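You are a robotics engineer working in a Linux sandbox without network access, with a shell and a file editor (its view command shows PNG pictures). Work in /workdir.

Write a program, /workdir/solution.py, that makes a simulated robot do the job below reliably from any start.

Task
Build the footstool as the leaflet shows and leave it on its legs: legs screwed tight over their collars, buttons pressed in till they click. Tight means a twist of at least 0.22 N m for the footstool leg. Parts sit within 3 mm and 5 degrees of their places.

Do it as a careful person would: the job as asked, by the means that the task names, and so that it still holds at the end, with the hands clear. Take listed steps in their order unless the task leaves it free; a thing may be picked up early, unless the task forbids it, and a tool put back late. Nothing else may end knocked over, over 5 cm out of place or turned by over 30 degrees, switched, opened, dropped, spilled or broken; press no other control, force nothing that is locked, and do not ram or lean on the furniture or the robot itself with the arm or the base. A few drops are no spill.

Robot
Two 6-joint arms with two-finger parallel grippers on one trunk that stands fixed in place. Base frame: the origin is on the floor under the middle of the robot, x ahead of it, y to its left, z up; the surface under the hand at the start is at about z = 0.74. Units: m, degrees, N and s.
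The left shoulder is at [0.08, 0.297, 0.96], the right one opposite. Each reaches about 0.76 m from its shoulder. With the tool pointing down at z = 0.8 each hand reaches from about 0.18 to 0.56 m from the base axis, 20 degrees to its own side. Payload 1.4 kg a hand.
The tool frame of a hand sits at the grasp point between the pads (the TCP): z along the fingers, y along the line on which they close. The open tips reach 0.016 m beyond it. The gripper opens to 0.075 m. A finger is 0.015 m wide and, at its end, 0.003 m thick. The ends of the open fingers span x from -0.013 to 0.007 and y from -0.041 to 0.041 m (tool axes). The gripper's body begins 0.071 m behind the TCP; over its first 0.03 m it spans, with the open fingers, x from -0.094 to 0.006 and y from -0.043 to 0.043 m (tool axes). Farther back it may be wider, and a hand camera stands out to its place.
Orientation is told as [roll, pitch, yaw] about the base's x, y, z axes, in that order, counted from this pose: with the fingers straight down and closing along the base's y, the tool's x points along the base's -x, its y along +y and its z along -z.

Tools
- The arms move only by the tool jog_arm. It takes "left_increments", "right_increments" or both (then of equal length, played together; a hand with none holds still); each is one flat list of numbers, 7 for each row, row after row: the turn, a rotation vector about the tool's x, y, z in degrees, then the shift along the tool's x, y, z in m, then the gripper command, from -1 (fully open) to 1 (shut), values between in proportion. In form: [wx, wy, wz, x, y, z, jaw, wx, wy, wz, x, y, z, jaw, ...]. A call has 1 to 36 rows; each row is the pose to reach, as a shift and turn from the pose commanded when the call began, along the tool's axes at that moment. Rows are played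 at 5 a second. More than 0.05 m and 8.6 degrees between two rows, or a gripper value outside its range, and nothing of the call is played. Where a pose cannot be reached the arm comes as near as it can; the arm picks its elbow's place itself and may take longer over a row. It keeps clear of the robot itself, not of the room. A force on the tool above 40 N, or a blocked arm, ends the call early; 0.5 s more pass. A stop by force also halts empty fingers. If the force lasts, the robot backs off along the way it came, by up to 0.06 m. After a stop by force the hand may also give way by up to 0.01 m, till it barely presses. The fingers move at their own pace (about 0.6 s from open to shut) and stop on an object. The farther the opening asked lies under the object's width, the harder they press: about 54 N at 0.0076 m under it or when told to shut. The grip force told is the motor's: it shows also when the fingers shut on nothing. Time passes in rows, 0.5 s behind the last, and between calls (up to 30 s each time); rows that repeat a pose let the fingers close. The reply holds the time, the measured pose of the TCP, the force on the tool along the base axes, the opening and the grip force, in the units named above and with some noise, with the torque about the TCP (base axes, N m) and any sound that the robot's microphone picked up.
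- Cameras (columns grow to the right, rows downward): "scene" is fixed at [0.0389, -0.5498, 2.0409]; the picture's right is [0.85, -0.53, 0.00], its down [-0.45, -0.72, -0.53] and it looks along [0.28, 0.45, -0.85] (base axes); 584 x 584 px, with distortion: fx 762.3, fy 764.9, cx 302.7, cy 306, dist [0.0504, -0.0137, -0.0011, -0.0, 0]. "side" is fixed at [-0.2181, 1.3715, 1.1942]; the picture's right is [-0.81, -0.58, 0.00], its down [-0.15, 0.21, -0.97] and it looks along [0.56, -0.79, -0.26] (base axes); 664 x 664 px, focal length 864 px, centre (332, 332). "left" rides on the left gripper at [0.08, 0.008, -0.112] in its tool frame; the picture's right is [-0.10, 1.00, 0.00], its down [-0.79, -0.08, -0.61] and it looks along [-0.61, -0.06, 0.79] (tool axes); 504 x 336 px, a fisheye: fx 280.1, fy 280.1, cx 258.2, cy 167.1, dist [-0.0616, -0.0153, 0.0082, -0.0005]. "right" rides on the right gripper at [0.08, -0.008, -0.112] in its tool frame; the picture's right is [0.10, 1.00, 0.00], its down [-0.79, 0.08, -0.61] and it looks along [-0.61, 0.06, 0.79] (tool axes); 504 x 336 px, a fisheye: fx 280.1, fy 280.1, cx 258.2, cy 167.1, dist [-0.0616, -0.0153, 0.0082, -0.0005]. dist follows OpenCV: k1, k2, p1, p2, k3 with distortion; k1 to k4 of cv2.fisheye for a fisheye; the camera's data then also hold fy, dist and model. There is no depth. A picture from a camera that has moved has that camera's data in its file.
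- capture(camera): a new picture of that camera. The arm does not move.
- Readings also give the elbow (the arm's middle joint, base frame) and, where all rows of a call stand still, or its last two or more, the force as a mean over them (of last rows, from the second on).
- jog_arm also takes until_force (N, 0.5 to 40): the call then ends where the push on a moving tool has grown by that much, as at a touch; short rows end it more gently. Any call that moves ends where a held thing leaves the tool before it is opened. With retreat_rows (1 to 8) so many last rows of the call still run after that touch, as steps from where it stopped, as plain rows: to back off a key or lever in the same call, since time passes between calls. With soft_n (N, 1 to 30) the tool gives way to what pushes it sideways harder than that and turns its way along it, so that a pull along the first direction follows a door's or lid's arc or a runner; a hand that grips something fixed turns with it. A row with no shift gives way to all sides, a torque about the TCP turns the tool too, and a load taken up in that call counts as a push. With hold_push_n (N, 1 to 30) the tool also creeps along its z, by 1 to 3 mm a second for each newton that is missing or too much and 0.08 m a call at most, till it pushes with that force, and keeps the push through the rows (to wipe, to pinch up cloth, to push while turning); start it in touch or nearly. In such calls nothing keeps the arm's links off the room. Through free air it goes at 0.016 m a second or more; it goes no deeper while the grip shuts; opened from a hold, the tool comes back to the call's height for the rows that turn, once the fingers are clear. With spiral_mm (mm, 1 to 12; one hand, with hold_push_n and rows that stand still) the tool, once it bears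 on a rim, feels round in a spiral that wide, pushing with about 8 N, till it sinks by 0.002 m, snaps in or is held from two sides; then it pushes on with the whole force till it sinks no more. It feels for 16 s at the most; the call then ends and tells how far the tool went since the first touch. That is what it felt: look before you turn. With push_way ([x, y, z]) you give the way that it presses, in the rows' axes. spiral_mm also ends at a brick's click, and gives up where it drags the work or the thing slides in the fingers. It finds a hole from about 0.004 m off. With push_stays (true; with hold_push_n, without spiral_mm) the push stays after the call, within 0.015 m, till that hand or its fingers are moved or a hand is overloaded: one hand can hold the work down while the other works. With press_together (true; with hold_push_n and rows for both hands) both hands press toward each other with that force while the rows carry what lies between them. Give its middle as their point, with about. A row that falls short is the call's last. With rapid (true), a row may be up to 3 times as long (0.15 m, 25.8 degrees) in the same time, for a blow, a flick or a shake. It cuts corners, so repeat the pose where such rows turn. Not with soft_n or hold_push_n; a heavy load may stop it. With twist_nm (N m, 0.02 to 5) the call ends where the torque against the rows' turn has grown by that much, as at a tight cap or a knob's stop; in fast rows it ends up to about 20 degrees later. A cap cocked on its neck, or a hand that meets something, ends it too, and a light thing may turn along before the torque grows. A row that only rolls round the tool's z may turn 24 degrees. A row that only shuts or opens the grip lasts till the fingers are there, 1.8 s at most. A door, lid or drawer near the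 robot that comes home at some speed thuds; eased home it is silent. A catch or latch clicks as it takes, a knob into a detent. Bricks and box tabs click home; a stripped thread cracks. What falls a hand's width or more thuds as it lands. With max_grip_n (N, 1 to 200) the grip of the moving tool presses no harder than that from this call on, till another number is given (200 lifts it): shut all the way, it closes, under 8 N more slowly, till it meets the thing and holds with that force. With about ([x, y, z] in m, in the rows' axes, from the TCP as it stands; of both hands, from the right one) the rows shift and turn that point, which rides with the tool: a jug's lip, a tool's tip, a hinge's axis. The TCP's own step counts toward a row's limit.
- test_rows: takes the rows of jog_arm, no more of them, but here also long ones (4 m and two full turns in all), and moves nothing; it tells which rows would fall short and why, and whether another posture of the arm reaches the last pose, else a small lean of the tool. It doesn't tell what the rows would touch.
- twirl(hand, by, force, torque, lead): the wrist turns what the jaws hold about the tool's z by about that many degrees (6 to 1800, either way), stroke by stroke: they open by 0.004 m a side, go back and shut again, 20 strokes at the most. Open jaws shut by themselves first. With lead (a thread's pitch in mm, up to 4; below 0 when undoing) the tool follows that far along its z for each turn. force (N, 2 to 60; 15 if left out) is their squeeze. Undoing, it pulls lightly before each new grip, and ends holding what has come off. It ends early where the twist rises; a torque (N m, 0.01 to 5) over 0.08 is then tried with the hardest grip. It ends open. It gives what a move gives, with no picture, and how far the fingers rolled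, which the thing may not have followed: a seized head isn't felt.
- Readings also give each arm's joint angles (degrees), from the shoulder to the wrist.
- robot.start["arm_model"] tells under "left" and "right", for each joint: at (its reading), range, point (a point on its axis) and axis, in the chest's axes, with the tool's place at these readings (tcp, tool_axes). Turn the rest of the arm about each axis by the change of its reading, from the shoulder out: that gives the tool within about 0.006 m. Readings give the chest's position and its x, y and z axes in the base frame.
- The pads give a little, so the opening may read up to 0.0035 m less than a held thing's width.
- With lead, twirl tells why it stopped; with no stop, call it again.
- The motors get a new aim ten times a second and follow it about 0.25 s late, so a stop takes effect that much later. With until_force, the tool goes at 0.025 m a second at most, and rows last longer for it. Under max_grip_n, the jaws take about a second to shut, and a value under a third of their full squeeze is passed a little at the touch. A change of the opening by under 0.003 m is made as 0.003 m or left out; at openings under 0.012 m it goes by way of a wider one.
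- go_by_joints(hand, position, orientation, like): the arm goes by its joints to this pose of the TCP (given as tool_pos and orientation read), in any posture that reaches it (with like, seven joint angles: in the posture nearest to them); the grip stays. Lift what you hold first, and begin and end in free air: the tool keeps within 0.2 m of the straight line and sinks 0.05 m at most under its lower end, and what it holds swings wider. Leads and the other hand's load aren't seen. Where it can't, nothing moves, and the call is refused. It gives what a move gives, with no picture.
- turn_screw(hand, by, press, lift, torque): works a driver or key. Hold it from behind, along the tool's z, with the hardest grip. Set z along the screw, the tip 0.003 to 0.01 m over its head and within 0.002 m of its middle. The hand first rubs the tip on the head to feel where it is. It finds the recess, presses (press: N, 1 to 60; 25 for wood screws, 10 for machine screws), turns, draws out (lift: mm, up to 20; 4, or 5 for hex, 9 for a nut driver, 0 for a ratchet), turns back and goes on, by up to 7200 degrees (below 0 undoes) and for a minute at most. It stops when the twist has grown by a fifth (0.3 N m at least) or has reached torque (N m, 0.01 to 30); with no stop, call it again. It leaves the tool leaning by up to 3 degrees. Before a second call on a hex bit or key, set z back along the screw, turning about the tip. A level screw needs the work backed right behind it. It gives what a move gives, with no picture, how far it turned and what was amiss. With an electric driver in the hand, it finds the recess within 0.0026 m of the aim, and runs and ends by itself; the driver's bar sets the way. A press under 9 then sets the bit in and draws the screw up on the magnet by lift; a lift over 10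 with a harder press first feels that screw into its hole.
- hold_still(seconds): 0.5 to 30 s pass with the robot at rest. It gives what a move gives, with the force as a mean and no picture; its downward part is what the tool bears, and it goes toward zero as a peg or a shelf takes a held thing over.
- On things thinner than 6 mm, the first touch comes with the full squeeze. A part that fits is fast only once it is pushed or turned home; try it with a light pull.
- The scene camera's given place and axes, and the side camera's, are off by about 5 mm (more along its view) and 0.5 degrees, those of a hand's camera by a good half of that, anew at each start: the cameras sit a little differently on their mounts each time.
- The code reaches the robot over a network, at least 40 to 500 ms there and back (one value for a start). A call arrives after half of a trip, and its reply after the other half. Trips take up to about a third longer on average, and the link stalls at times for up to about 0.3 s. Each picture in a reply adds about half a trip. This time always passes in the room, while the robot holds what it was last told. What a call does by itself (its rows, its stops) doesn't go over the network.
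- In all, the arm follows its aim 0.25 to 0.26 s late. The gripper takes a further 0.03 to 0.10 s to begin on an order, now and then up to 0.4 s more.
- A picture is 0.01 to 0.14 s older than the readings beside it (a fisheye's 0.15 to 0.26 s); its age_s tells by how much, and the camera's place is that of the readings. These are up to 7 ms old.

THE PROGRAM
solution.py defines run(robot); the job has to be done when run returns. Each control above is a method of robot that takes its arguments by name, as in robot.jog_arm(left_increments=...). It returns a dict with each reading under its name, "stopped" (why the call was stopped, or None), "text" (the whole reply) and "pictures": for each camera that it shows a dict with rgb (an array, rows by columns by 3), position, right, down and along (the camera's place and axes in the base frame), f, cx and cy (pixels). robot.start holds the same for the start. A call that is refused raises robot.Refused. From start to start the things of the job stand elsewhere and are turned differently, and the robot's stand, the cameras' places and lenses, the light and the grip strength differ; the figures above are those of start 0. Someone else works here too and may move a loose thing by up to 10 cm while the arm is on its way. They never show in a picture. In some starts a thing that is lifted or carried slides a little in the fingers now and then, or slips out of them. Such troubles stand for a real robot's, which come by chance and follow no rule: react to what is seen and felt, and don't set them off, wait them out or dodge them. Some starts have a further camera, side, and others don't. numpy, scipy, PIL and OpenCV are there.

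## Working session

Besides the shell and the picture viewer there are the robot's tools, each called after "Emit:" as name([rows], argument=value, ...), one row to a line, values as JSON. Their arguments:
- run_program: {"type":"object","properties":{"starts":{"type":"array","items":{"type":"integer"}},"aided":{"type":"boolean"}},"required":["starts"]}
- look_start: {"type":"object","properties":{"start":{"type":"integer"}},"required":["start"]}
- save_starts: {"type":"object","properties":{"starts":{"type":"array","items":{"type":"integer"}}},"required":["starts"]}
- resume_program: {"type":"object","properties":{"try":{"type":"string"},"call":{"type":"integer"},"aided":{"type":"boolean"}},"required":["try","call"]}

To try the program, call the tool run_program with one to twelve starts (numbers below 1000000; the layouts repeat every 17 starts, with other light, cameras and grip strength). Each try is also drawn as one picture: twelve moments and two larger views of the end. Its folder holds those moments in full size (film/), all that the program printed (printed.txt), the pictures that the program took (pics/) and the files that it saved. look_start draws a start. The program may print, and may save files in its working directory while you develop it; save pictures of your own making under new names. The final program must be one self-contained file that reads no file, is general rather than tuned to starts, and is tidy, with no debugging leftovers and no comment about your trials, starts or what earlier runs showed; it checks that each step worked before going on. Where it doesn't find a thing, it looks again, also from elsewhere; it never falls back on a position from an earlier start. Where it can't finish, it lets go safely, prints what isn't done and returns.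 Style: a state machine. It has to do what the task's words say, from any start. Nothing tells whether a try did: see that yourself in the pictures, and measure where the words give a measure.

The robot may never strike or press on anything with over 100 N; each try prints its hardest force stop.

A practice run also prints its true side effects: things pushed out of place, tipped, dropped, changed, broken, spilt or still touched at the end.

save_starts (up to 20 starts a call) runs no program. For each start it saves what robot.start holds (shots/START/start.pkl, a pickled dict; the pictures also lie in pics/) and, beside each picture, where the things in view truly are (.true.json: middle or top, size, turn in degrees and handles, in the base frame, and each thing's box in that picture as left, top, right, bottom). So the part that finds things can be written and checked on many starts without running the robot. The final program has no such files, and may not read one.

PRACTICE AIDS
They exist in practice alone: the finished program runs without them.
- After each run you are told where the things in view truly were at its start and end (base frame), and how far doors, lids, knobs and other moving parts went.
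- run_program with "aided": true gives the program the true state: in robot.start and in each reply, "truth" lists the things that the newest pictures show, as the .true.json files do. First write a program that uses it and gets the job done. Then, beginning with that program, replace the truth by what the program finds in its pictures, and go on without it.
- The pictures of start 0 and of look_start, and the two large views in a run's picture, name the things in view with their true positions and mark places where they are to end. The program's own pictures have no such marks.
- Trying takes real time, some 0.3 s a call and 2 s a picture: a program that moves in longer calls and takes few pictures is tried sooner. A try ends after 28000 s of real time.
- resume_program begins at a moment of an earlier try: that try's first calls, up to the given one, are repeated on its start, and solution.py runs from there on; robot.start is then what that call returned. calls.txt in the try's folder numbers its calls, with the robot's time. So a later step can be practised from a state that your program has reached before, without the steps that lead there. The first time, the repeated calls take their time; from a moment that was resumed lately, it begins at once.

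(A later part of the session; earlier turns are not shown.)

```bash
cd /workdir/dev; cat src/40_arm.py
```

```text
# ---------------------------------------------------------------- moving an arm

STIFFNESS = np.array([80.0, 80.0, 80.0, 10.0, 10.0, 10.0])
FRICTION = np.array([0.25, 1.1, 1.0, 0.62, 0.58, 0.64]) * DEG
SAG = np.array([0, 0, -0.2, 0.05, 0, 0.1]) * DEG
NIP = np.array([0, 0, -0.009])


class Arm:
    """One arm. Postures are true joint angles; the aims sent allow for errors, friction and load."""

    def __init__(self, robot, side):
        self.robot, self.side = robot, side
        self.heard = []
        self.read(robot.start)
        self.aim, self.jaw = self.q.copy(), OPEN
        self.in_step = False
        self.slack, self.way = np.zeros(6), np.zeros(6)
        self.sag, self.friction = SAG.copy(), FRICTION.copy()
        self.burden, self.burden_at = np.zeros(3), NIP
        self.held = self.move = self.gripped = None
        self.greys, self.stops = [], []
        picture = robot.start["pictures"].get(side) or robot.capture(camera=side)["pictures"][side]
        u, _, vt = np.linalg.svd(np.array([picture["right"], picture["down"], picture["along"]]).T)
        self.errors = Errors(side, inv(forward(side, self.q)) @ pose(picture["position"], u @ vt))

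    def read(self, reply):
        side, sign = self.side, SIDE[self.side]
        j = reply[side + "_joint angles"]
        q = np.array([-sign * j[0], j[1], j[3] - 90, j[4] - 90, sign * (j[5] - 90), sign * j[6]]) * DEG
        told = pose(reply[side + "_tool_pos"],
                    Rotation.from_euler("xyz", reply[side + "_orientation"], degrees=True).as_matrix())
        weights = np.repeat([5.0, 0.75], 3)
        A = jacobian(side, q) * weights[:, None]
        self.q = q + np.linalg.solve(A.T @ A + np.eye(6), A.T @ (gap(forward(side, q), told) * weights))
        self.opening = reply[side + "_grip_width"]
        self.force = np.array(reply[side + "_contact_force"])
        self.torque = np.array(reply[side + "_ft_torque"])
        self.reply = reply
        if reply.get("heard"):
            self.heard.append(str(reply["heard"]))
            print("HEARD", reply["heard"])  # DEV

    def load_torques(self, q=None):
        """What the outer force that the hand is meant to bear puts on the joints."""
        q = self.q if q is None else q
        if not self.burden.any():
            return np.zeros(6)
        q = q + self.errors.values[Errors.ZERO]
        return self.burden @ jacobian(self.side, q, carry(forward(self.side, q), self.burden_at))[:3]

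    @property
    def posture(self):
        return self.errors.joints(self.q, self.slack, self.load_torques())

    @property
    def pose(self):
        return self.hand_at(self.posture)

    def hand_at(self, posture):
        return self.errors.stand() @ forward(self.side, posture)

    def reach(self, T):
        return inverse(self.side, inv(self.errors.stand()) @ T)

    def room(self, posture, weight=np.zeros(3), at=NIP):
        """How far from the joints' limits a posture is, and the aim that would bear a weight in it."""
        q = posture - self.errors.values[Errors.ZERO]
        if norm(weight) < 2:
            return joint_room(q)
        T, places, axes, _ = chain(self.side, posture)
        point = T[..., :3, 3] + (T[..., :3, :3] @ at[..., None])[..., 0]
        torques = np.sum(axes * cross(point[..., None, :] - places, weight), -1)
        give = np.sum(torques ** 2 / STIFFNESS, -1) / norm(weight) - 5 * MM * norm(weight)
        return np.min([joint_room(q), joint_room(q - torques / STIFFNESS) + 2 * DEG,
                       np.interp(np.nan_to_num(give), [0.02, 0.045, 0.06], [90, 10, 1.55]) * DEG], 0)

    def within_limits(self, posture):
        """The posture within the joints' limits that brings the hand nearest to where this one would."""
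        zero = self.errors.values[Errors.ZERO]
        give = self.load_torques(posture - zero) / STIFFNESS
        low, high = zero + [JOINT_LOW + DEG + np.maximum(give, 0), JOINT_HIGH - DEG + np.minimum(give, 0)]
        T, q, weights = forward(self.side, posture), np.clip(posture, low, high), np.repeat([1, 0.1], 3)
        for _ in range(4 * (q != posture).any()):
            J = jacobian(self.side, q) * weights[:, None] * ((q > low) & (q < high))
            step = np.linalg.solve(J.T @ J + 1e-3 * np.eye(6), J.T @ (weights * gap(forward(self.side, q), T)))
            q = np.clip(q + step, low, high)
        return q

    def clicked(self):
        """Whether something has been heard to snap in, and not to pop out again."""
        sounds = " ".join(self.heard)
        return max(sounds.rfind("snap"), sounds.rfind("click")) > sounds.rfind("pop")

    def pace(self):
        """A heavy load is moved slowly."""
        return 1 - 0.6 * ramp(norm(self.burden), 1, 6)

    def look(self):
        """Pictures come late, so the arm first has to stand still for a moment."""
        self.read(self.robot.hold_still(seconds=0.5))
        return View(self.robot.capture(camera=self.side)["pictures"][self.side], self)

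    def rows_to(self, aim, back, length):
        """The rows that take the aim on to this one, as counted in a call, none of them too long."""
        step = gap(forward(self.side, self.aim), forward(self.side, aim))
        count = int(max(norm(step[:3]) / 0.047, norm(step[3:]) / (8 * DEG)) / length) + 1
        steps, self.aim = back @ forward(self.side, np.linspace(self.aim, aim, count + 1)[1:]), aim
        return np.c_[rotvec(steps[:, :3, :3]) * TOOL_AXES / DEG, steps[:, :3, 3] * TOOL_AXES,
                     np.full(count, np.clip(1 - 2 * self.jaw / OPEN, -1, 1))].tolist()

    def eased(self, q, neutral):
        """A call counts as blocked if it ends farther off its aim than the force told accounts for. Gives a safe aim
        if one is needed: first the joints' friction is taken up the other way, then the hand is left to give."""
        J = jacobian(self.side, q)
        off = J[:3] @ (self.aim - q)
        excess = unit(off) @ (J[:3] - 5 * MM * STIFFNESS * inv(J).T[:3])
        best = neutral - 0.7 * self.friction * np.sign(excess)
        now, lowest = excess @ (self.aim - q), excess @ (best - q)
        if norm(off) < 0.046 or now < 0.036:
            return None
        print("  eased", np.array([norm(off), now, lowest]) / MM)  # DEV
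        aim = self.aim + (best - self.aim) * ramp(0.035, now, min(lowest, now - MM))
        return q + (aim - q) * 0.045 / max(lowest, 0.045)

    def send(self, steps, **options):
        """Play steps: the joints' aim, the readings that it should lead to, the aim without friction, the opening."""
        self.regain_step()
        while steps:
            back, rows = inv(forward(self.side, self.aim)), []
            while steps and len(rows) < 27:
                aim, q, neutral, self.jaw = steps.pop(0)
                rows += self.rows_to(np.clip(aim, JOINT_LOW, JOINT_HIGH), back, 3 if options.get("rapid") else 1)
            aim = self.eased(q, neutral)
            if aim is not None:
                rows += self.rows_to(np.clip(aim, JOINT_LOW, JOINT_HIGH), back, 1)
                rows += rows[-1:] * 2
            self.read(self.robot.jog_arm(**{self.side + "_increments": sum(rows, [])}, **options))
            if self.reply["stopped"] or "out of reach" in self.reply["text"]:
                print("STOP", [l for l in self.reply["text"].split("\n") if not l.startswith(("left_", "right_", "chest"))], self.q / DEG, self.aim / DEG, self.force)  # DEV
                self.lose_step()
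                if "torque grew" in str(self.reply["stopped"]):
                    return
                self.stops += [self.q] * ("left the tool" not in str(self.reply["stopped"]))
                raise Trouble(f"the {self.side} arm was stopped: {self.reply['stopped'] or 'out of reach'}")

    def lose_step(self):
        self.aim, self.in_step = self.q + self.sag, False

    def regain_step(self):
        """After a call that ended at an aim of the robot's own choosing, set a known one."""
        if not self.in_step:
            aim = np.clip(self.q + self.sag, JOINT_LOW + DEG, JOINT_HIGH - DEG)
            T = forward(self.side, aim)
            with suppress(self.robot.Refused):
                self.read(self.robot.go_by_joints(
                    hand=self.side, position=T[:3, 3].tolist(), like=self.reply[self.side + "_joint angles"],
                    orientation=Rotation.from_matrix(T[:3, :3]).as_euler("xyz", degrees=True).tolist()))
                self.aim, self.in_step = aim, True

    def follow(self, postures, rest=2, jaw=None, burden=None, free=True, **options):
        """Go through postures, a row each. In free air, learn how far each joint trails its aim."""
        if not np.isfinite(postures).all():
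            raise Trouble(f"the {self.side} arm cannot reach that far")
        jaws = np.broadcast_to(self.jaw if jaw is None else jaw, len(postures))
        burdens = np.linspace(self.burden, self.burden if burden is None else burden, len(postures) + 1)
        start = last = self.q
        steps, way = [], np.zeros(6)
        idle = self.aim + self.load_torques() / STIFFNESS - self.q - self.sag
        idle = np.clip(idle, -0.8 * self.friction, 0.8 * self.friction)
        for posture, self.burden, jaw in zip(postures, burdens[1:], jaws):
            load = self.load_torques(posture - self.errors.values[Errors.ZERO])
            q = self.errors.readings(posture, self.slack, load)
            moving = np.abs(q - last) > 0.03 * DEG
            way, last = np.where(moving, np.sign(q - last), way), np.where(moving, q, last)
            neutral = q + self.sag - load / STIFFNESS
            steps.append((neutral + np.where(way, way * self.friction, idle), q, neutral, jaw))
        self.send(steps + steps[-1:] * rest, **options)
        went = self.q - start
        far = np.abs(last - start) > 0.5 * DEG
        self.slack = np.where(far, way, np.clip(self.slack + went / (0.1 * DEG), -1, 1))
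        if free and rest:
            short = np.clip(last - self.q, -DEG, DEG) * np.abs(way)
            turned = (way * self.way < 0) & ~far
            share = np.where(turned, 0.4, 0.1)
            self.friction = np.clip(self.friction + share * short * way, 0.4 * FRICTION, 1.6 * FRICTION)
            self.sag = np.clip(self.sag + (0.95 - share) * short, -3 * DEG, 3 * DEG)
        self.way = np.where(way != 0, way, self.way)

    def glide(self, T, step=0.012, partly=False, **options):
        """Go straight to a pose; if it need be reached only partly, as near as the joints allow."""
        start, way = self.pose, gap(self.pose, T)
        count = int(max(norm(way[:3]), 0.2 * norm(way[3:])) / step) + 1
        postures = self.reach(np.array([moved(start, way * (i + 1) / count) for i in range(count)]))
        postures = [self.within_limits(posture) for posture in postures if np.isfinite(posture).all()]
        short = gap(self.hand_at(postures[-1]), T) if postures else way
        if not postures or max(norm(short[:3]), 0.1 * norm(short[3:])) > (0.03 if partly else 0.004):
            raise Trouble(f"the {self.side} arm cannot reach {np.round(T[:3, 3], 3)}")
        self.follow(postures, **options)

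    def miss(self, T, point=NIP):
        return carry(T, point) - carry(self.pose, point)

    def settle(self, T, within=2.5 * MM, point=NIP, **options):
        for _ in range(3):
            if norm(self.miss(T, point)) > within:
                self.glide(T, **options)

    def wrist_turn(self, point, way):
        """The turn of the wrist's joints that shifts a point of the hand this way, seen from above."""
        posture = self.posture
        J = jacobian(self.side, posture, carry(forward(self.side, posture), point))[:2] * [0, 0, 0, 1, 1, 0]
        return way[..., :2] @ np.linalg.solve(J @ J.T + 0.03 ** 2 * np.eye(2), J)

    def nudge(self, point, goal, within=0.5 * MM):
        """Bring a point of the hand over a goal by the wrist alone, whose joints move most finely."""
        for _ in range(5):
            way = goal - carry(self.pose, point)
            print("  nudge", way / MM)  # DEV
            if norm(way[:2]) < within:
                break
            self.follow([self.posture + self.wrist_turn(point, 0.85 * way)])

    def grip(self, opening, **options):
        """Move the fingers alone."""
        self.jaw = opening
        row = [0.0] * 6 + [float(np.clip(1 - 2 * opening / OPEN, -1, 1))]
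        for _ in range(3):
            self.read(self.robot.jog_arm(**{self.side + "_increments": row}, **options))
            if self.reply["stopped"]:
                self.lose_step()
            if opening or self.reply[self.side + "_grip_force"] > 8:
                break

    def swing(self, *postures, pace=1.0, **options):
        """Go by the joints through these postures, starting and ending gently."""
        if np.abs(self.sag).max() > 1.3 * DEG and norm(self.burden) < 1:  # No joint trails a known aim that far.
            self.sag = SAG.copy()
            self.lose_step()
        corners = [self.posture, *postures]
        path = np.vstack([np.linspace(a, b, 12) for a, b in zip(corners, corners[1:])])
        T = forward(self.side, path)
        turns = norm(rotvec(T[1:, :3, :3] @ T[:-1, :3, :3].transpose(0, 2, 1)))
        rows = np.max([norm(np.diff(T[:, :3, 3], axis=0)) / 0.04, turns / (6.8 * DEG),
                       np.abs(np.diff(path, axis=0)).max(1) / (12 * DEG)], 0)
        rows = np.r_[0, np.cumsum(rows / pace + 1e-9)]
        count = int(rows[-1]) + 2
        steps = np.minimum(1, np.minimum(np.arange(count) + 1.2, np.arange(count)[::-1] + 0.8) / 2)
        at = np.cumsum(steps) / steps.sum() * rows[-1]
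        self.follow(np.array([np.interp(at, rows, joint) for joint in path.T]).T, **options)
```

```bash
cd /workdir/dev; cat src/70_turn.py; cat src/90_job.py
```

```text
# ---------------------------------------------------------------- moving the frame and turning it over

ON_ITS_SIDE = 86.1 * DEG


def stretch(T, points, side="left"):
    """How far an arm has to reach for these points of a part, for each pose of it."""
    places = points @ np.swapaxes(T[..., :3, :3], -1, -2) + T[..., None, :3, 3]
    return norm((places - ROOT[side])[..., :2])


class Siting:
    """Finds where to set the frame or the stool down next, and how to hold it on the way."""

    def __init__(self, handler, part):
        self.handler, self.world, self.part = handler, handler.world, part
        self.grasps = GRASPS[part.shape]
        self.start, self.pad_holds = handler.holds(part, part.pose), None
        self.top_only, self.edge_only, self.bottom_only = (
            dict.fromkeys(handler.arms, np.where(GRASPS[STOOL].all.back[:, :1] @ side > 0.5, 0, np.inf))
            for side in (Z, Y, -Z))

    def stands(self, roll):
        """Free poses on the table with this roll, and a cost for how crowded and hard to reach each is."""
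        cells, steps = CHART[::4, ::4], 4 * CELL * np.arange(-22, 23)
        taken = np.float64(self.world.table.distance(cells) > 0)
        for shape, T in self.world.bodies(self.part, *self.world.family(self.part)) + self.world.fixtures:
            under = prism(carry(T, shape.corners), 0, 2).distance(cells) < 6 * MM
            taken += under * max(1, 40 / (1 + under.sum()))
        poses, costs = [], []
        for R in rz(np.arange(0, 360 if roll % np.pi else 180, 7.5) * DEG) @ rx(roll):
            corners = self.part.shape.corners @ R.T
            apart = prism(corners, -1, 1).distance(grid(steps, steps, [0])).reshape(len(steps), -1)
            cost = cv2.filter2D(taken, -1, 100.0 * (apart < 0.012) + 0.01 * ramp(apart, 0.06, 0.015))[::2, ::2]
            poses.append(pose(cells[::2, ::2][cost < 3] - corners[:, 2].min() * Z, R))
            costs.append(cost[cost < 3])
        poses, costs = np.vstack(poses), np.concatenate(costs)
        costs += self.reach_costs(poses, self.grasps, self.start, "put")
        return poses[np.isfinite(costs)], costs[np.isfinite(costs)]

    def grasp_costs(self, arm, poses, grasps, rows, aim):
        """What each way to hold a part costs at each of these poses of one roll, by the joints' limits alone."""
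        costs = np.full((len(rows), len(poses)), np.inf)
        for row, turn in np.ndindex(grasps.all.open.shape[:2]):
            grasp = grasps.all.pick((row, turn))
            if len(poses) and np.isfinite(rows[row]) and (poses[0] @ grasp.open)[2, 3] > poses[0, 2, 3] - 0.04:
                stages = ([poses @ (inv(poses[0]) @ T) for T in hands] for hands in grasps.stages(grasp, poses[0], aim))
                costs[row] = np.minimum(costs[row], grasps.strain(arm, grasp, *stages))
        return costs + (rows + grasps.costs / 2)[:, None]

    def reach_costs(self, poses, grasps, start, aim):
        """For each of these poses, what the best grasp costs there and at the start."""
        return np.min([self.grasp_costs(arm, poses, grasps, costs.min(1), aim) for arm, costs in start.items()], (0, 1))

    def eventual_holds(self):
        """For each arm, what each way to hold the part costs, if need be after setting it down elsewhere."""
        poses, costs = self.stands(0.0)
        some, detour = np.argsort(costs)[:3000:6], np.full(len(self.grasps.costs), 7.0)
        later = {arm: self.grasp_costs(arm, poses[some], self.grasps, detour, "taken") + costs[some] for arm in self.start}
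        return {arm: np.hstack([self.start[arm], later[arm]]).min(1, keepdims=True) for arm in self.start}

    def choose(self, poses, costs, outlook, count):
        """Weigh so many unlike poses, the likeliest first. Gives the best move for which there is a way."""
        moves = []
        for _ in range(4 * count):
            if len(moves) < count and np.isfinite(costs).any():
                T = poses[costs.argmin()]
                move = self.handler.link(self.part, self.start, self.handler.holds(self.part, T, "put", self.start))
                if np.isfinite(move.cost):
                    move = move._replace(cost=move.cost + costs.min() / 2 + outlook(T), stop=T)
                moves += [move] * bool(np.isfinite(move.cost))
                costs[norm((poses - T) @ [0.2, 0, 0, 1]) + norm((poses - T) @ [-0.2, 0, 0, 1]) < 0.06] = np.inf
        self.moves = moves  # DEV
        return next(filter(self.has_way, sorted(moves, key=lambda move: move.cost)[:8]), Move(np.inf))

    def has_way(self, move):
        grasps, space = self.grasps, Space(self.world, move.arm, [self.part], alone=True)
        space.load = carry(inv(move.grasp.shut), self.part.shape.skin)
        space.burden = grasps.weight, carry(inv(move.grasp.shut), grasps.centre)
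        turned = move.grasp.at(grasps.turns)
        last = turned.pick(grasps.cramped(space, turned, move.stop, "put").argmin())
        ends = grasps.stages(move.grasp, self.part.pose, "taken")[1][1], grasps.stages(last, move.stop, "put")[1][1]
        try:
            space.route(*move.arm.reach(np.array(ends)), move.width)
        except Trouble:
            return False
        return True

    def for_screwing(self):
        """A move of the bare frame to where its bolts and, later, a rail are within easy reach, if that is worth it."""
        def strain(poses):
            out = stretch(poses, BOLTS)
            later = np.max([self.reach_costs(poses @ pose(R=rz(by)), GRASPS[STOOL], self.bottom_only, "taken")
                            for by in both(8 * DEG)], 0)
            return np.sum(1.5 * ramp(out, 0.44, 0.6) + 2 * ramp(out, 0.3, 0.2), -1) + np.minimum(later, 8)

        poses, costs = self.stands(np.pi)
        move = self.choose(poses, costs + strain(poses), lambda T: strain(T[None])[0], 5)
        gain = move.cost < np.inf and strain(self.part.pose[None]) - strain(move.stop[None])
        return move if gain > 0.65 else None

    def on_its_side(self):
        """A move that lays the stool on its side, so that a hand gets at the edge of its upper rail."""
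        def by_the_edge(T):
            return 2 * least(self.handler.holds(self.part, T, among=self.edge_only))

        poses, costs = self.stands(ON_ITS_SIDE)
        move = self.choose(poses, costs + self.reach_costs(poses, self.grasps, self.edge_only, "taken"), by_the_edge, 40)
        return move if np.isfinite(move.cost) else None

    def on_its_legs(self, pad, anyhow=False):
        """A move that stands the stool where the rest of the job is easiest, if that is worth it or asked for anyhow."""
        def outlook(T):
            return min(self.rest_of_job(T), np.inf if upright else 12 + least(self.handler.holds(self.part, T, among=self.top_only)))

        upright = lean(self.part.pose) < 3 * DEG
        self.pad_holds = Siting(self.handler, pad).eventual_holds()
        as_it_is = self.rest_of_job(self.part.pose) if upright and not anyhow else np.inf
        if as_it_is < 7:
            return None
        poses, costs = self.stands(0.0)
        padding = self.reach_costs(poses @ shifted(SEATS[PAD][0], 0.024 * Z), GRASPS[PAD], self.pad_holds, "fitted")
        costs[anyhow & (np.abs(poses[:, :3, 0] @ self.part.pose[:3, 0]) > 0.98)] = np.inf
        move = self.choose(poses, costs + self.buttoning(poses) + np.minimum(padding, 20), outlook, 40)
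        return move if move.cost < np.inf and (not upright or self.rest_of_job(move.stop) + 3 < as_it_is) else None

    def for_fitting(self, goal):
        """A move of the pad to where a hand can take it on to its seat, if that is better than going there directly."""
        def onward(T):
            return handler.link(self.part, handler.holds(self.part, T, among=end), end).cost

        handler = self.handler
        end = handler.fits(self.part, goal)
        direct = handler.link(self.part, self.start, end).cost
        if direct < 18:
            return None
        poses, costs = self.stands(0.0)
        move = self.choose(poses, costs + self.reach_costs(poses, self.grasps, end, "taken"), onward, 12)
        return move if move.cost < direct else None

    def buttoning(self, T):
        """A cost for poses of the stool with far-off button holes, or with buttons close by its legs."""
        out = np.minimum(stretch(T, PAD.holes), stretch(T, PAD.holes, "right") + 0.03)
        buttons = np.array([button.pose[:, 3] for button in self.world.of(BUTTON)]).reshape(-1, 4)
        beside = (np.abs(inv(T) @ buttons.T)[..., :2, :] - [[0.15], [0.11]]).max(-2)
        return (np.sum(0.6 * ramp(out, 0.46, 0.6) + 5 * ramp(out, 0.6, 0.64) + ramp(out, 0.27, 0.2), -1)
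                + np.sum(3 * ramp(beside, 0.1, 0.02) ** 2, -1))

    def rest_of_job(self, T):
        """What it costs to fit the remaining parts with the stool at this pose."""
        handler, total = self.handler, self.buttoning(T)
        now, self.part.local = self.part.local, T
        self.detail = [total]  # DEV
        for slat in [slat for slat in self.world.of(SLAT) if slat.bearer is None]:
            start = handler.holds(slat, slat.pose)
            total += np.mean([min(handler.link(slat, start, end).cost, min(least(start), 8) + min(least(end), 30) + RELAY_COST)
                              for end in (handler.fits(slat, T @ seat) for seat in SEATS[SLAT])])
            self.detail.append(total)  # DEV
        for pad in self.world.of(PAD):
            end = handler.fits(pad, T @ SEATS[PAD][0])
            directly = handler.link(pad, handler.holds(pad, pad.pose, among=end), end).cost
            total += min(directly, max(least({arm: self.pad_holds[arm] + end[arm] for arm in end}) + 2, 16), 50)
            self.detail.append(total)  # DEV
        self.part.local = now
        return total


# ---------------------------------------------------------------- the job

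STATES = ("survey", "clear_bench", "collars", "draw_near", "legs", "turn_over", "slats", "pad", "buttons")
LEAFLET = {"collars": "putting the collars on", "legs": "screwing the legs on", "turn_over": "standing the stool up",
           "slats": "laying the slats in", "pad": "fitting the pad", "buttons": "pressing the buttons in"}


class Job(Handler):
    """The state machine. Each state does one step, checks it, and names the state that comes next."""

    PATIENCE, STEPS = 8, 150

    def run(self, state="survey"):
        for _ in range(self.STEPS):
            if state == "done" or self.setbacks > self.PATIENCE:
                break
            checkpoint(self, state)  # DEV
            try:
                if self.setbacks:
                    self.recover()
                if state != "survey":
                    self.take_stock()
                state, self.setbacks = getattr(self, "state_" + state)(), 0
            except self.troubles as trouble:
                print(f"{state}: {trouble}")
                isinstance(trouble, Trouble) or print(traceback.format_exc())  # DEV
                self.setbacks += 1
        self.stand_back()
        self.report(state)

    def stand_back(self):
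        """Put down whatever is still held and take the hands clear."""
        for self.setbacks in (1, self.PATIENCE):
            with suppress(*self.troubles):
                self.recover()
        for arm in self.arms * 2:
            with suppress(*self.troubles):
                self.park(arm)

    def report(self, state):
        silent = sum(not button.fast for button in self.world.fitted(BUTTON))
        if state != "done":
            print("Not done:", ", ".join(LEAFLET[name] for name in STATES[STATES.index(state):] if name in LEAFLET))
        elif silent:
            print(f"Not done: {silent} of the buttons did not click.")
        else:
            print("The footstool is built.")

    @property
    def frame(self):
        return self.loose(next(shape for shape in (FRAME, STOOL, FOOTSTOOL) if self.world.kit[shape]))[0]

    def loose(self, shape):
        """The parts of a shape that are still to be fitted; they are searched for if none is known."""
        if all(part.bearer for part in self.world.of(shape)):
            self.search(shape)
        parts = [part for part in self.world.of(shape) if part.bearer is None]
        if not parts:
            raise Trouble(f"no further {shape.name} is to be seen")
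        return parts

    def next_seat(self, shape, bearer):
        """The farthest seat for this shape that is still empty."""
        return max(self.world.open_seats(shape), default=None,
                   key=lambda seat: min(norm((bearer.pose @ seat)[:3, 3] - root) for root in ROOT.values()))

    def recover(self):
        """Empty the hands and draw them off."""
        for arm in self.arms:
            for way in (self.put_back, self.put_back, self.let_go_here):
                try:
                    if self.still_holds(arm):
                        arm.held.mishaps += 1
                        way(arm)
                except self.troubles as trouble:
                    print(f"recover: {trouble}")
            if Space(self.world, arm).room(arm.posture[None], arm.opening)[0] < 0.015:
                arm.follow([arm.posture], burden=np.zeros(3), free=False, rest=0)
                arm.grip(max(arm.jaw, arm.opening + 0.01))
                self.rise(arm, 0.05)

    def still_holds(self, arm):
        if arm.held:
            arm.grip(0)
        if arm.held and arm.opening < 0.012:
            part, arm.held, arm.burden = arm.held, None, np.zeros(3)
            self.lose(part)
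        return bool(arm.held)

    def put_back(self, arm):
        """Put the held part down on a free spot, or else about where it was taken from."""
        part, home = arm.held, self.homes[arm.held.shape]
        with suppress(Trouble):
            self.rise(arm, 0.02)
        if part.shape.radius < 0.1:
            lies = {BUTTON: [*TOPPLED.poses, *UPTURNED.poses], LEG: FALLEN.poses[::4], SLAT: FLAT.poses[::4]}.get(part.shape, [])
            stops = list(islice(self.free_spots(part, [arm]), 20 * (part.shape is not BUTTON)))
            for spot in islice(self.free_spots(part, [arm], size=part.shape.radius), 12):
                stops += [shifted(T, [*spot[:2, 3], TABLE]) for T in lies]
        else:
            stops = [moved(home, self.dice.normal(0, by, 6) * [1, 1, 0, 0, 0, 8]) for by in np.linspace(0, 0.04, 40)]
            skins = np.array([carry(T, part.shape.skin) for T in stops])
            stops = np.array(stops)[room_around(skins, np.zeros(1), Space(self.world, arm).bodies) > 4 * MM]
        self.put_down(arm, next((T for T in stops if self.can_put(arm, T)), home))

    def can_put(self, arm, T):
        try:
            self.best_turn(arm, T, "put")
        except Trouble:
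            return False
        return True

    def let_go_here(self, arm):
        """Lower the held part till it rests on whatever is below it, and open the fingers little by little."""
        part, height = arm.held, np.inf
        with suppress(Trouble):
            while arm.pose[2, 3] < height - 4 * MM:
                height = arm.pose[2, 3]
                self.lower(arm, 0.012)
            self.bear(arm, np.zeros(3))
        arm.held, arm.burden = None, np.zeros(3)
        self.lose(part)
        for opening in np.linspace(arm.opening, GRASPS[part.shape].opening, 4)[1:]:
            arm.grip(opening)
        arm.glide(arm.pose @ pose(0.05 * Z), 0.006, free=False, partly=True)

    def take_stock(self):
        """Find again whatever has not been where it was expected."""
        for part in [part for part in self.world.parts if part.misses > 1 and (part.bearer is None or part.shape is BUTTON)]:
            self.lose(part)
        if self.last_known:
            self.search(*KIT)

    def state_survey(self):
        self.survey()
        self.loose(FRAME)
        return "clear_bench"

    def state_clear_bench(self):
        """Make room round the frame: the slats wait on the pad, the buttons farther off."""
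        world, frame, pad = self.world, self.frame, self.loose(PAD)[0]
        bench = [obstacle(cone(-1, 1, 0.24, 0.24, frame.place))]
        if self.setbacks > self.PATIENCE // 2:
            return "collars"
        for button in world.of(BUTTON):
            on_collar = any(norm((button.place - collar.place)[:2]) < 0.036 for collar in world.of(COLLAR))
            if (on_collar or norm(button.place - frame.place) < 0.24) and self.put_aside(button, bench):
                return "clear_bench"
        for slat in world.of(SLAT):
            near = norm(slat.place - frame.place) < 0.24
            if slat.place[2] < pad.place[2] and (self.drag(slat) or self.lay_on(pad, slat) or near and self.put_aside(slat, bench)):
                return "clear_bench"
        return "collars"

    def lay_on(self, pad, slat):
        """Lay a slat on the pad, well away from the frame. Tells whether that could be done."""
        start, moves = self.holds(slat, slat.pose), []
        lengthwise = pose(grid([-0.05, 0, 0.05], [-0.075, 0, 0.075], [0.028]), rz(np.pi / 2))
        for stop in pad.pose @ np.vstack([lengthwise, pose(grid(np.linspace(-0.1, 0.1, 6), [0], [0.028]))]):
            if room_around(carry(stop, SLAT.skin)[None], np.zeros(1), self.world.bodies(pad, slat))[0] > 0.03:
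                move = self.link(slat, start, self.holds(slat, stop, "put", start))
                crowding = 5 * ramp(norm(stop[:3, 3] - self.frame.place), 0.38, 0.2)
                moves.append(move._replace(cost=move.cost + crowding, stop=stop))
        move = cheapest(moves)
        if np.isfinite(move.cost):
            self.shift(move)
        return np.isfinite(move.cost)

    def state_collars(self):
        frame = self.frame
        seat = self.next_seat(COLLAR, frame)
        if seat is None:
            return "draw_near"
        arm = self.fetch(self.loose(COLLAR), frame.pose @ seat)
        self.insert(arm, frame, seat, 0.0195)
        return "collars"

    def state_draw_near(self):
        move = Siting(self, self.frame).for_screwing()
        if move:
            self.shift(move)
        return "clear_bench" if move else "legs"

    def state_legs(self):
        frame = self.frame
        for leg in self.world.fitted(LEG):
            if not leg.fast:
                Screwing(self, leg).run()
                return "legs"
        seat = self.next_seat(LEG, frame)
        if seat is None:
            self.world.unite(frame, STOOL)
            return "turn_over"
        legs = self.loose(LEG)
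        fallen = [leg for leg in legs if lean(leg.pose) > 20 * DEG and self.setbacks < 3]
        arm = self.fetch(fallen or legs, frame.pose @ seat)
        self.insert(arm, frame, seat, 0.012, 4.5 * MM)
        return "legs"

    def state_turn_over(self):
        stool = self.frame
        siting, upright = Siting(self, stool), lean(stool.pose) < 3 * DEG
        move = siting.on_its_legs(self.loose(PAD)[0])
        if (move or upright) and self.clear_site(move.stop if move else stool.pose):
            return "turn_over"
        if upright and not move:
            print("rest", siting.rest_of_job(self.frame.pose), np.diff(siting.detail, prepend=0))  # DEV
            return "slats"
        if not move or self.setbacks == 3 and not upright:
            move = siting.on_its_side() or move
        if move:
            self.shift(move)
        elif not self.make_room(stool):
            raise Trouble("there is no room to turn the stool over")
        return "turn_over"

    def clear_site(self, T):
        """Move away a button that the pad would overhang, were the stool to stand here. Tells whether it did."""
        site, around = (prism(carry(T, PAD.corners + by * np.sign(PAD.corners)), 0, 2) for by in (0.05, 0.08))
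        return self.setbacks < 4 and any(self.put_aside(button, [obstacle(around)])
                                         for button in self.world.of(BUTTON) if site.distance(button.place) < 0)

    def state_slats(self):
        stool = self.frame
        seat = self.next_seat(SLAT, stool)
        if seat is None:
            return "pad"
        arm = self.fetch(self.loose(SLAT), stool.pose @ seat)
        self.insert(arm, stool, seat, 0.012)
        return "slats"

    def state_pad(self):
        stool, pad = self.frame, self.loose(PAD)[0]
        goal = stool.pose @ SEATS[PAD][0]
        if is_seated(pad, stool):
            self.world.put(pad, stool, pose([*pad.place[:2], goal[2, 3]], rz(heading(pad.pose))), SEATED)
            self.world.unite(pad, FOOTSTOOL)
            return "buttons"
        move = Siting(self, pad).for_fitting(goal)
        if not move and self.plan(pad, goal).cost == np.inf:
            move = Siting(self, stool).on_its_legs(pad, anyhow=True)
        if move:
            self.shift(move)
        else:
            Padding(self, self.fetch([pad], goal), stool).run()
        return "pad"

    def state_buttons(self):
        stool = self.frame
        for button in self.world.fitted(BUTTON):
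            if not button.fast and button.presses < 3:
                self.thumb(button)
                return "buttons"
        seat = self.next_seat(BUTTON, stool)
        if seat is None:
            return "done"
        arm = self.fetch(self.loose(BUTTON), stool.pose @ seat)
        button = arm.held
        self.insert(arm, stool, seat, 0.011)
        button.fast = arm.clicked()
        return "buttons"

    def thumb(self, button):
        """Press a button that stands in its hole home with the shut fingertips."""
        R = np.vstack([ALL_ROUND @ ry(pitch * DEG) for pitch in PITCHES])
        hands = pose(button.place + 0.011 * Z - R @ NIP, R)
        costs = {arm: stiff(arm, shifted(hands, 0.03 * Z)) + stiff(arm, hands) + lean(hands) for arm in self.arms}
        arm = min(self.arms, key=lambda arm: costs[arm].min())
        hand = inv(button.pose) @ hands[costs[arm].argmin()]
        self.travel(arm, shifted(button.pose @ hand, 0.03 * Z), 0.0)
        self.world.doubt(button.bearer, SETTLED)
        self.make_sure(arm, button)
        arm.glide(shifted(button.pose @ hand, 5 * MM * Z))
        arm.nudge(NIP, button.place, MM)
        arm.heard, button.presses = [], button.presses + 1
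        self.lower(arm, 7 * MM)
        self.press(arm, NIP - 0.007 * Z, (10, 16, 22, 27))
        button.fast = arm.clicked()
        self.rise(arm, 0.03)


def run(robot):
    Job(robot).run()
```

```bash
cd /workdir/dev; cat src/50_plan.py src/55_scout.py
```

```text
# ---------------------------------------------------------------- keeping clear

# Balls that fill the robot's parts, in mm: x, y, z, radius. A finger's y counts from its inner face.
FINGER_BALLS = np.array([
    [-5.5, 1.7, -14.4, 1.7], [0, 1.7, -14.4, 1.7], [5.5, 1.7, -14.4, 1.7], [-5, 2.5, -4, 2.5], [3, 2.5, -4, 2.5],
    [11, 2.5, -4, 2.5], [-4, 3.3, 5, 3.3], [7, 3.3, 5, 3.3], [18, 3.3, 5, 3.3], [-3, 4.5, 16, 4.5],
    [11, 4.5, 16, 4.5], [25, 4.5, 16, 4.5], [0, 7, 29, 7], [15, 7, 29, 7], [30, 7, 29, 7],
    [3, 10, 44, 10], [21, 10, 44, 10], [40, 10, 46, 10], [4, 13, 61, 13], [27, 13, 62, 13],
    [50, 13, 63, 13], [70, 10, 66, 10], [87, 7, 69, 7]]) * MM
HAND_BALLS = np.vstack([
    np.c_[grid([8, 44, 80], [-30, 0, 30], [86]), np.full(9, 17)],
    [[44, 0, 120, 38], [44, 0, 166, 42], [-5, 0, 128, 12], [-28, 0, 126, 10], [-50, 0, 124, 10],
     [-70, 0, 122, 12], [-87, 8, 120, 19], [-87, -8, 120, 19]]]) * MM
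LINK_BALLS = (
    (1, np.array([[0, 0, z, 50] for z in (70, 135, 200, 264)]) * MM),
    (2, np.array([[x, 0, 60, 42] for x in (20, 65, 110, 155, 200, 245)]) * MM),
    (3, np.array([[62, 0, -74, 40], [40, 0, -30, 35]]) * MM))
LINK_COUNT = sum(len(balls) for _, balls in LINK_BALLS)
PLATFORM = Shape("platform", None, [block([-0.3, 0.169], both(0.45), [0.808, 0.866])], [np.zeros((0, 10))])
PARKED = {side: np.array([70 * sign, -10, 22, -20, 0, 0]) * DEG for side, sign in SIDE.items()}
SWEEP = np.array([0.5, 0.4, 0.3, 0.2, 0.15, 0.1])
FAR = 0.06


def arm_balls(arm, postures, opening):
    """Middles of the balls that fill the arm, for each posture, and their radii; fingers first."""
    T, places, _, links = chain(arm.side, postures)
    finger = FINGER_BALLS + [0, opening / 2, 0, 0]
    groups = [(T[:, :3, :3], T[:, :3, 3], np.vstack([finger, finger * [1, -1, 1, 1], HAND_BALLS]))]
    groups += [(links[:, j], places[:, j], balls) for j, balls in LINK_BALLS]
    middles = [balls[:, :3] @ R.transpose(0, 2, 1) + p[:, None] for R, p, balls in groups]
    return carry(arm.errors.stand(), np.hstack(middles)), np.concatenate([g[2][:, 3] for g in groups])


def room_around(middles, radii, bodies):
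    """For each set of balls, how near it comes to any of the bodies; FAR at most."""
    room = np.full(middles.shape[:2], FAR)
    radii = np.broadcast_to(radii, room.shape)
    low, high = middles.min(1) - radii.max() - FAR, middles.max(1) + radii.max() + FAR
    for shape, T in bodies:
        corners = carry(T, shape.corners)
        least, most = corners.min(0), corners.max(0)
        sets = np.flatnonzero(np.all((low < most) & (high > least), 1))
        if len(sets):
            apart = np.maximum(least - middles[sets], middles[sets] - most).max(-1) - radii[sets]
            i, j = np.nonzero(apart < room[sets])
            i = sets[i]
            room[i, j] = np.minimum(room[i, j], shape.distance(carry(inv(T), middles[i, j])) - radii[i, j])
    return room.min(1)


def from_segment(points, a, b):
    share = np.clip(np.sum((points - a) * (b - a), -1) / (norm(b - a) ** 2 + 1e-12), 0, 1)
    return norm(points - a - share[..., None] * (b - a))


def ways_off(arm, T):
    """Straight ways by which a hand may leave a pose, the more natural ones first."""
    inward, ahead, back = unit((ROOT[arm.side] - T[:3, 3]) * [1, 1, 0]), T[:3, 0], T[:3, 2]
    return unit(np.array([Z, Z + back, back, Z + inward, back - ahead, back + ahead, 0.2 * Z - ahead,
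                          0.3 * Z + X, 0.3 * Z + SIDE[arm.side] * Y]))


class Space:
    """The room that one arm has, with everything else standing still."""

    def __init__(self, world, arm, but=(), alone=False):
        self.arm, self.other, self.burden = arm, None, (arm.burden, arm.burden_at)
        self.bodies = world.bodies(*but, *(part for item in (arm, *but) for part in world.family(item)))
        # The robot keeps off its platform going by the arm's readings, so to the arm that seems to lie elsewhere too.
        near = pose([0.22, 0.2 * SIDE[arm.side], 0.78])
        truly = arm.hand_at(inverse(arm.side, near) + arm.errors.values[Errors.ZERO])
        self.bodies += [*world.fixtures, *world.unsafe.values(), (PLATFORM, pose(carry(truly - near, 0.06 * Z)))]
        if not alone:
            other = next(a for a in world.arms if a is not arm)
            self.other = arm_balls(other, other.posture[None], other.opening)
        self.load = np.vstack([np.zeros((0, 3))] + [carry(inv(arm.pose) @ part.pose, part.shape.skin)
                                                    for part in world.family(arm)])
        # The pad is carried nearly level, or its weight turns it in the fingers.
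        self.up = arm.held.local[:3, 2] if arm.held and arm.held.shape is PAD else None

    def room(self, postures, opening, load=True):
        """How near the arm, and what it carries, comes to anything in each posture."""
        reached = self.arm.room(postures, *self.burden * load) > 1.5 * DEG
        if load and self.up is not None:
            tilts = np.arccos(self.arm.hand_at(np.vstack([postures, self.arm.posture]))[:, 2, :3] @ (0.9999 * self.up))
            reached &= tilts[:-1] < max(tilts[-1], 20 * DEG) + 4 * DEG
        room = np.full(len(postures), -1.0)
        if reached.any():
            middles, radii = arm_balls(self.arm, postures[reached], opening)
            apart = middles[..., 2] - TABLE
            if load and len(self.load):
                T = self.arm.hand_at(postures[reached])
                points = self.load @ T[:, :3, :3].transpose(0, 2, 1) + T[:, None, :3, 3]
                own = [(cdist(a, b[-LINK_COUNT:]) - radii[-LINK_COUNT:]).min(1) for a, b in zip(points, middles)]
                apart = np.hstack([np.minimum(points[..., 2] - TABLE, np.add(own, 0.017)), apart])
                middles, radii = np.hstack([points, middles]), np.r_[np.zeros(len(self.load)), radii]
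            for end in (ROOT[self.arm.side] - 0.09 * Z, middles[:, 3 - LINK_COUNT, None]):
                own = from_segment(middles[:, :-LINK_COUNT], ROOT[self.arm.side], end) - 0.06
                apart[:, :-LINK_COUNT] = np.minimum(apart[:, :-LINK_COUNT], own)
            if self.other:
                between = cdist(middles.reshape(-1, 3), self.other[0][0]) - self.other[1] - 0.015
                apart = np.minimum(apart, between.min(1).reshape(apart.shape))
            room[reached] = np.minimum(room_around(middles, radii, self.bodies), (apart - radii).min(1))
        return room

    def way_off(self, T, by, opening):
        """The pose this far from a given one whose straight way leaves the most room."""
        ways = by * ways_off(self.arm, T)
        rooms = [self.room(self.arm.reach(shifted(T, np.linspace(0.2, 1, 5)[:, None] * way)), opening) for way in ways]
        best = np.argmax([room.min() + 0.2 * room.mean() - 0.7 * MM * i for i, room in enumerate(rooms)])
        if rooms[best].min() > -1:
            return shifted(T, ways[best])
        return self.way_off(T, by / 2, opening) if by > 0.015 else T

    def snag(self, a, b, opening, caution):
        """Where the way by the joints fails to keep its distance, if anywhere; less is asked near an end that has less."""
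        postures = np.linspace(a, b, int(np.abs(b - a) @ SWEEP / 0.02) + 3)
        places, room = forward(self.arm.side, postures)[:, :3, 3], self.room(postures, opening)
        asked = (room[[0, -1]] - 3 * MM + 0.15 * cdist(places, places[[0, -1]])).min(1)
        spare = room - np.minimum(asked, caution * np.minimum(asked, 0.022))
        return postures[spare.argmin()] if spare.min() < 0 else None

    def leads(self, posture, opening):
        """Postures by way of which the arm may get clear from this one."""
        arm, T = self.arm, self.arm.hand_at(posture)
        leads = np.vstack([arm.reach(shifted(T, by * ways_off(arm, T))) for by in (0.04, 0.08, 0.13)]
                          + [posture - np.eye(6)[1] * raised * DEG for raised in (12, 24, 40)])
        return leads[self.room(leads, opening) > np.clip(0.7 * self.room(posture[None], opening), 0, 0.022)]

    def waypoints(self, start, goal, opening, dice):
        """Free postures round about the straight way and above it."""
        arm, count = self.arm, 600
        shares = dice.choice([0, 0, 0.25, 0.5, 0.75, 1, 1], (count, 6))
        nodes = start + np.where(dice.random((count, 6)) < 0.7, shares[:, :1], shares) * (goal - start)
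        nodes[::5, 1:] += dice.random((count // 5, 1)) * (PARKED[arm.side] - nodes[::5])[:, 1:]
        nodes += dice.uniform(0.1, 1.2, (count, 1)) * dice.normal([0, -14, -15, 0, 0, 0], [20, 20, 20, 25, 10, 20], (count, 6)) * DEG
        if len(self.load):
            T = arm.hand_at(nodes)
            if self.up is not None:
                T[:, :3, :3] = Rotation.from_rotvec(cross(T[:, :3, :3] @ self.up, 0.9 * Z)).as_matrix() @ T[:, :3, :3]
            lowest = (T[:, 2, :3] @ self.load.T).min(1) + T[:, 2, 3]
            nodes = arm.reach(shifted(T, np.maximum(TABLE + dice.uniform(0.04, 0.11, count) - lowest, 0)[:, None] * Z))
        return nodes[self.room(nodes, opening) > 0.026][:130]

    def route(self, start, goal, opening):
        """Postures that lead to the goal without touching anything, with narrower margins if need be."""
        zero = self.arm.errors.values[Errors.ZERO]
        start = np.clip(start, JOINT_LOW + zero + 4 * DEG, JOINT_HIGH + zero - 2 * DEG)
        if self.snag(start, goal, opening, 1) is None:
            return [goal]
        dice = np.random.default_rng(0)
        ends = np.vstack([start, goal, self.leads(start, opening), self.leads(goal, opening)])
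        for caution in (1, 0.5):
            way = self.shortest(np.vstack([ends, self.waypoints(start, goal, opening, dice)]), opening, caution)
            if way:
                return way
        raise Trouble(f"the {self.arm.side} arm finds no free way")

    def shortest(self, nodes, opening, caution):
        """A free way from the first posture to the second by the others. Legs that pass near a snag are shunned."""
        places, points = forward(self.arm.side, nodes)[:, :3, 3] * [1, 1, 1.6], nodes * SWEEP
        lengths = cdist(places, places) + 0.12 * cdist(nodes, nodes) + 0.03
        untested = np.ones(lengths.shape, bool)
        for _ in range(200):
            before = dijkstra(lengths, indices=0, return_predecessors=True)[1]
            way = [1]
            while way[0] > 0:
                way.insert(0, before[way[0]])
            if way[0] < 0:
                break
            for a, b in zip(way, way[1:]):
                snag = self.snag(nodes[a], nodes[b], opening, caution) if untested[a, b] else None
                untested[a, b] = False
                if snag is not None:
                    lengths[a, b] = lengths[b, a] = np.inf
                    lengths += 0.3 * untested * np.exp(-(from_segment(snag * SWEEP, points, points[:, None]) / 0.07) ** 2)
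                    break
            else:
                return list(nodes[way[1:]])
        return None


# ---------------------------------------------------------------- looking around

# Hand poses from which the whole table is seen: x, y, z, roll, pitch, yaw.
LOOKOUTS = {
    "right": [(0.32, -0.12, 0.97, 0, 0, 15), (0.42, -0.02, 0.95, -10, -5, 80), (0.5, -0.16, 0.96, 8, -25, 15),
              (0.42, -0.1, 0.96, 14, 5, -65), (0.4, -0.33, 0.97, 6, -3, -90), (0.25, -0.35, 0.98, 5, 8, 0),
              (0.42, -0.45, 0.96, -12, 5, 75), (0.49, -0.27, 0.95, -22, 0, 90)],
    "left": [(0.32, 0.08, 0.97, 0, 0, -25), (0.4, 0, 0.95, 8, 0, -85), (0.49, 0.1, 0.96, -8, -25, -35),
             (0.41, 0.36, 0.98, 12, 8, -95), (0.25, 0.33, 0.98, -5, 8, -5), (0.43, 0.16, 0.96, -14, 5, 70),
             (0.4, 0.46, 0.98, -8, -5, 85), (0.28, 0.58, 0.98, 12, 0, 10)]}
ALL_ROUND = rz(np.arange(0, 360, 15) * DEG)
NUDGED = np.r_[MM, MM, 0, 0, 0, 0.5 * DEG]
SETTLED = np.r_[1.5 * MM, 1.5 * MM, 0.5 * MM, 0.2 * DEG, 0.2 * DEG, 0.7 * DEG]
SLID = np.r_[[MM] * 3, [2 * DEG] * 3]


def lookouts(arm):
    return [pose(row[:3], Rotation.from_euler("xyz", row[3:], degrees=True).as_matrix())
            for row in LOOKOUTS[arm.side]]


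def stiff(arm, T, *burden):
    """A cost for hand poses near the joints' limits or near where the arm was stopped; infinite out of reach."""
    postures = arm.reach(T)
    room = arm.room(postures, *burden)
    stopped = sum(1.5 * ramp(norm((postures - q)[..., :5]), 30 * DEG, 10 * DEG) for q in arm.stops)
    return np.where(room > 1.6 * DEG, np.exp(-np.abs(room) / (10 * DEG)) + 6 * ramp(room, 6 * DEG, 0) + stopped, np.inf)


def huddled(arm, T, opening):
    """A cost for hand poses that the robot, going by its readings, takes to be too near its own body."""
    middles, radii = arm_balls(arm, np.nan_to_num(arm.reach(T)) - arm.errors.values[Errors.ZERO], opening)
    room = room_around(middles, radii, [(PLATFORM, arm.errors.stand())])
    return 2 * ramp(room, 0.028, 0.018) + 8 * ramp(room, 0.018, 0.004)


class Scout:
    """Moves the hands about and keeps the world up to date with what their cameras show."""

    def __init__(self, robot):
        self.arms = [Arm(robot, side) for side in LOOKOUTS]
        self.world = World(self.arms)
        self.dice = np.random.default_rng(0)
        self.last_known, self.homes = [], {}
        self.troubles, self.setbacks = (Trouble, ValueError, robot.Refused), 0

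    def survey(self):
        """Look over the table from well above it; learn the arms' errors and find the parts."""
        world, views = self.world, []
        self.arms[1].swing(PARKED[self.arms[1].side], jaw=OPEN)
        for arm in self.arms:
            own = []
            for T in lookouts(arm):
                arm.swing(inverse(arm.side, T), jaw=OPEN)
                own.append(arm.look())
            arm.swing(PARKED[arm.side])
            find_mount(arm, own)
            world.enter(arm.errors)
            views += own
        calibrate(world.belief, views)
        search = Search(world, views)
        search.find_table()
        for shapes in ((FRAME, RACK), (FRAME, RACK, PAD, SLAT, LEG)):
            search.find(*shapes, least=0.62)
            for view in views:
                world.observe(view)
        search.find_fixtures()
        search.find_all()

    def look(self, arm, *wanted):
        """Take a picture. Tells whether it shows the wanted parts, if need be a little off their places."""
        world = self.world
        self.view = arm.look()
        before = keep_view(self, arm)  # DEV
        for holder in self.arms:
            if holder.held:
                world.doubt(holder.held, 0.25 * SLID)
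        world.observe(self.view)
        for part in wanted:
            if part in self.view.missed:
                world.doubt(part, 5 * (NUDGED if part.bearer is None else SLID))
                world.match(self.view, part)
        for part in [part for part in self.view.missed if part.bearer is None and part.shape.radius > 0.1]:
            if world.find_again(self.view, part, [part.pose], RESTING * [3, 3, 1, 1, 1, 2], 0.85):
                print("  found again", part)  # DEV
        log_view(self, arm, before)  # DEV
        return self.view.seen.keys() >= set(wanted)

    def park(self, arm):
        if norm(arm.posture - PARKED[arm.side]) > 12 * DEG:
            self.go(arm, PARKED[arm.side])

    def go(self, arm, posture, opening=None, **options):
        if arm.room(posture) <= 1.5 * DEG:
            raise Trouble(f"the {arm.side} arm cannot reach its goal")
        route = Space(self.world, arm).route(arm.posture, posture, max(arm.opening, opening or 0))
        arm.swing(*route, jaw=opening, pace=arm.pace(), **options)

    def travel(self, arm, T, opening=None, **options):
        """Take a hand to a pose by a free way; the other arm, if idle, gets out of the way first."""
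        for other in self.arms:
            if other is not arm and not other.held:
                self.park(other)
        self.go(arm, arm.reach(T), opening, **options)

    def rise(self, arm, by):
        arm.glide(Space(self.world, arm).way_off(arm.pose, by, arm.opening))

    def vantage(self, point, distance, earlier=(), slant=0.0):
        """A hand and a free pose from which its camera sees a point, unlike the earlier poses."""
        R = np.vstack([ALL_ROUND @ ry(pitch * DEG) for pitch in (10, -10, -30, -45, -60, -75)])
        T = np.vstack([pose(point + (distance + more) * R[:, :, 2], R) for more in (0, 0.05, 0.1, 0.16)])
        costs = 1.5 * (lean(T) - slant) ** 2 + 10 * norm(T[:, :3, 3] - point) + 0.2 * self.dice.random(len(T))
        for other in earlier:
            costs += 2 * ramp(norm((T - other) @ [-0.08, 0, 0.112, 1]), 0.16, 0)
        options = []
        for arm in (arm for arm in self.arms if not arm.held):
            postures = arm.reach(T)
            space = Space(self.world, arm, alone=not any(a.held for a in self.arms))
            free = space.room(postures, OPEN) > 0.03
            total = np.where(free, costs + stiff(arm, T) + 0.25 * norm(postures - arm.posture), np.inf)
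            options.append((total.min(), arm, T[total.argmin()]))
        cost, arm, T = min(options, key=lambda option: option[0])
        if not np.isfinite(cost):
            raise Trouble(f"no hand can look at {np.round(point, 2)}")
        return arm, T

    def is_there(self, arm, part):
        """Look at a part. A button does not stand out on the pad; it is there unless its hole shows."""
        return self.look(arm, part) or part in self.world.fitted(BUTTON) and part not in self.view.missed

    def make_sure(self, arm, part):
        if not self.is_there(arm, part):
            self.lose(part)
            raise Trouble(f"the {part} is not where it should be")

    def inspect(self, part, distance):
        arm, T = self.vantage(part.place, distance)
        self.travel(arm, T, OPEN)
        self.make_sure(arm, part)

    def lose(self, part):
        print("lost sight of the", part)
        self.last_known.append(part.place * [1, 1, 0] + TABLE * Z)
        self.world.lose(part)

    def search_poses(self):
        """Where to look from: round the places where things were lost, then over the whole table."""
        for point in self.last_known[::-1]:
            earlier = []
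            for _ in range(3):
                arm, T = self.vantage(point, 0.22, earlier)
                earlier.append(T)
                yield arm, T
        for arm in self.arms:
            for T in lookouts(arm):
                T = moved(T, self.dice.normal(0, 1, 6) * [0.02, 0.03, 0, 0.05, 0.05, 0.1])
                if Space(self.world, arm, alone=True).room(arm.reach(T[None]), OPEN)[0] > 0.03:
                    yield arm, T

    def search(self, *shapes):
        """Look until no part of these shapes is missing, or there is nowhere left to look from."""
        views = []
        for arm, T in self.search_poses():
            self.travel(arm, T, OPEN)
            self.look(arm)
            views.append(self.view)
            self.world.find_seated(self.view)
            if len(views) > 1:
                Search(self.world, views[-5:], LIES + ODD_LIES).find_all(max(0.68, 0.9 - 0.04 * len(views)))
            if not any(map(self.world.missing, shapes)):
                break
        self.last_known = []
```

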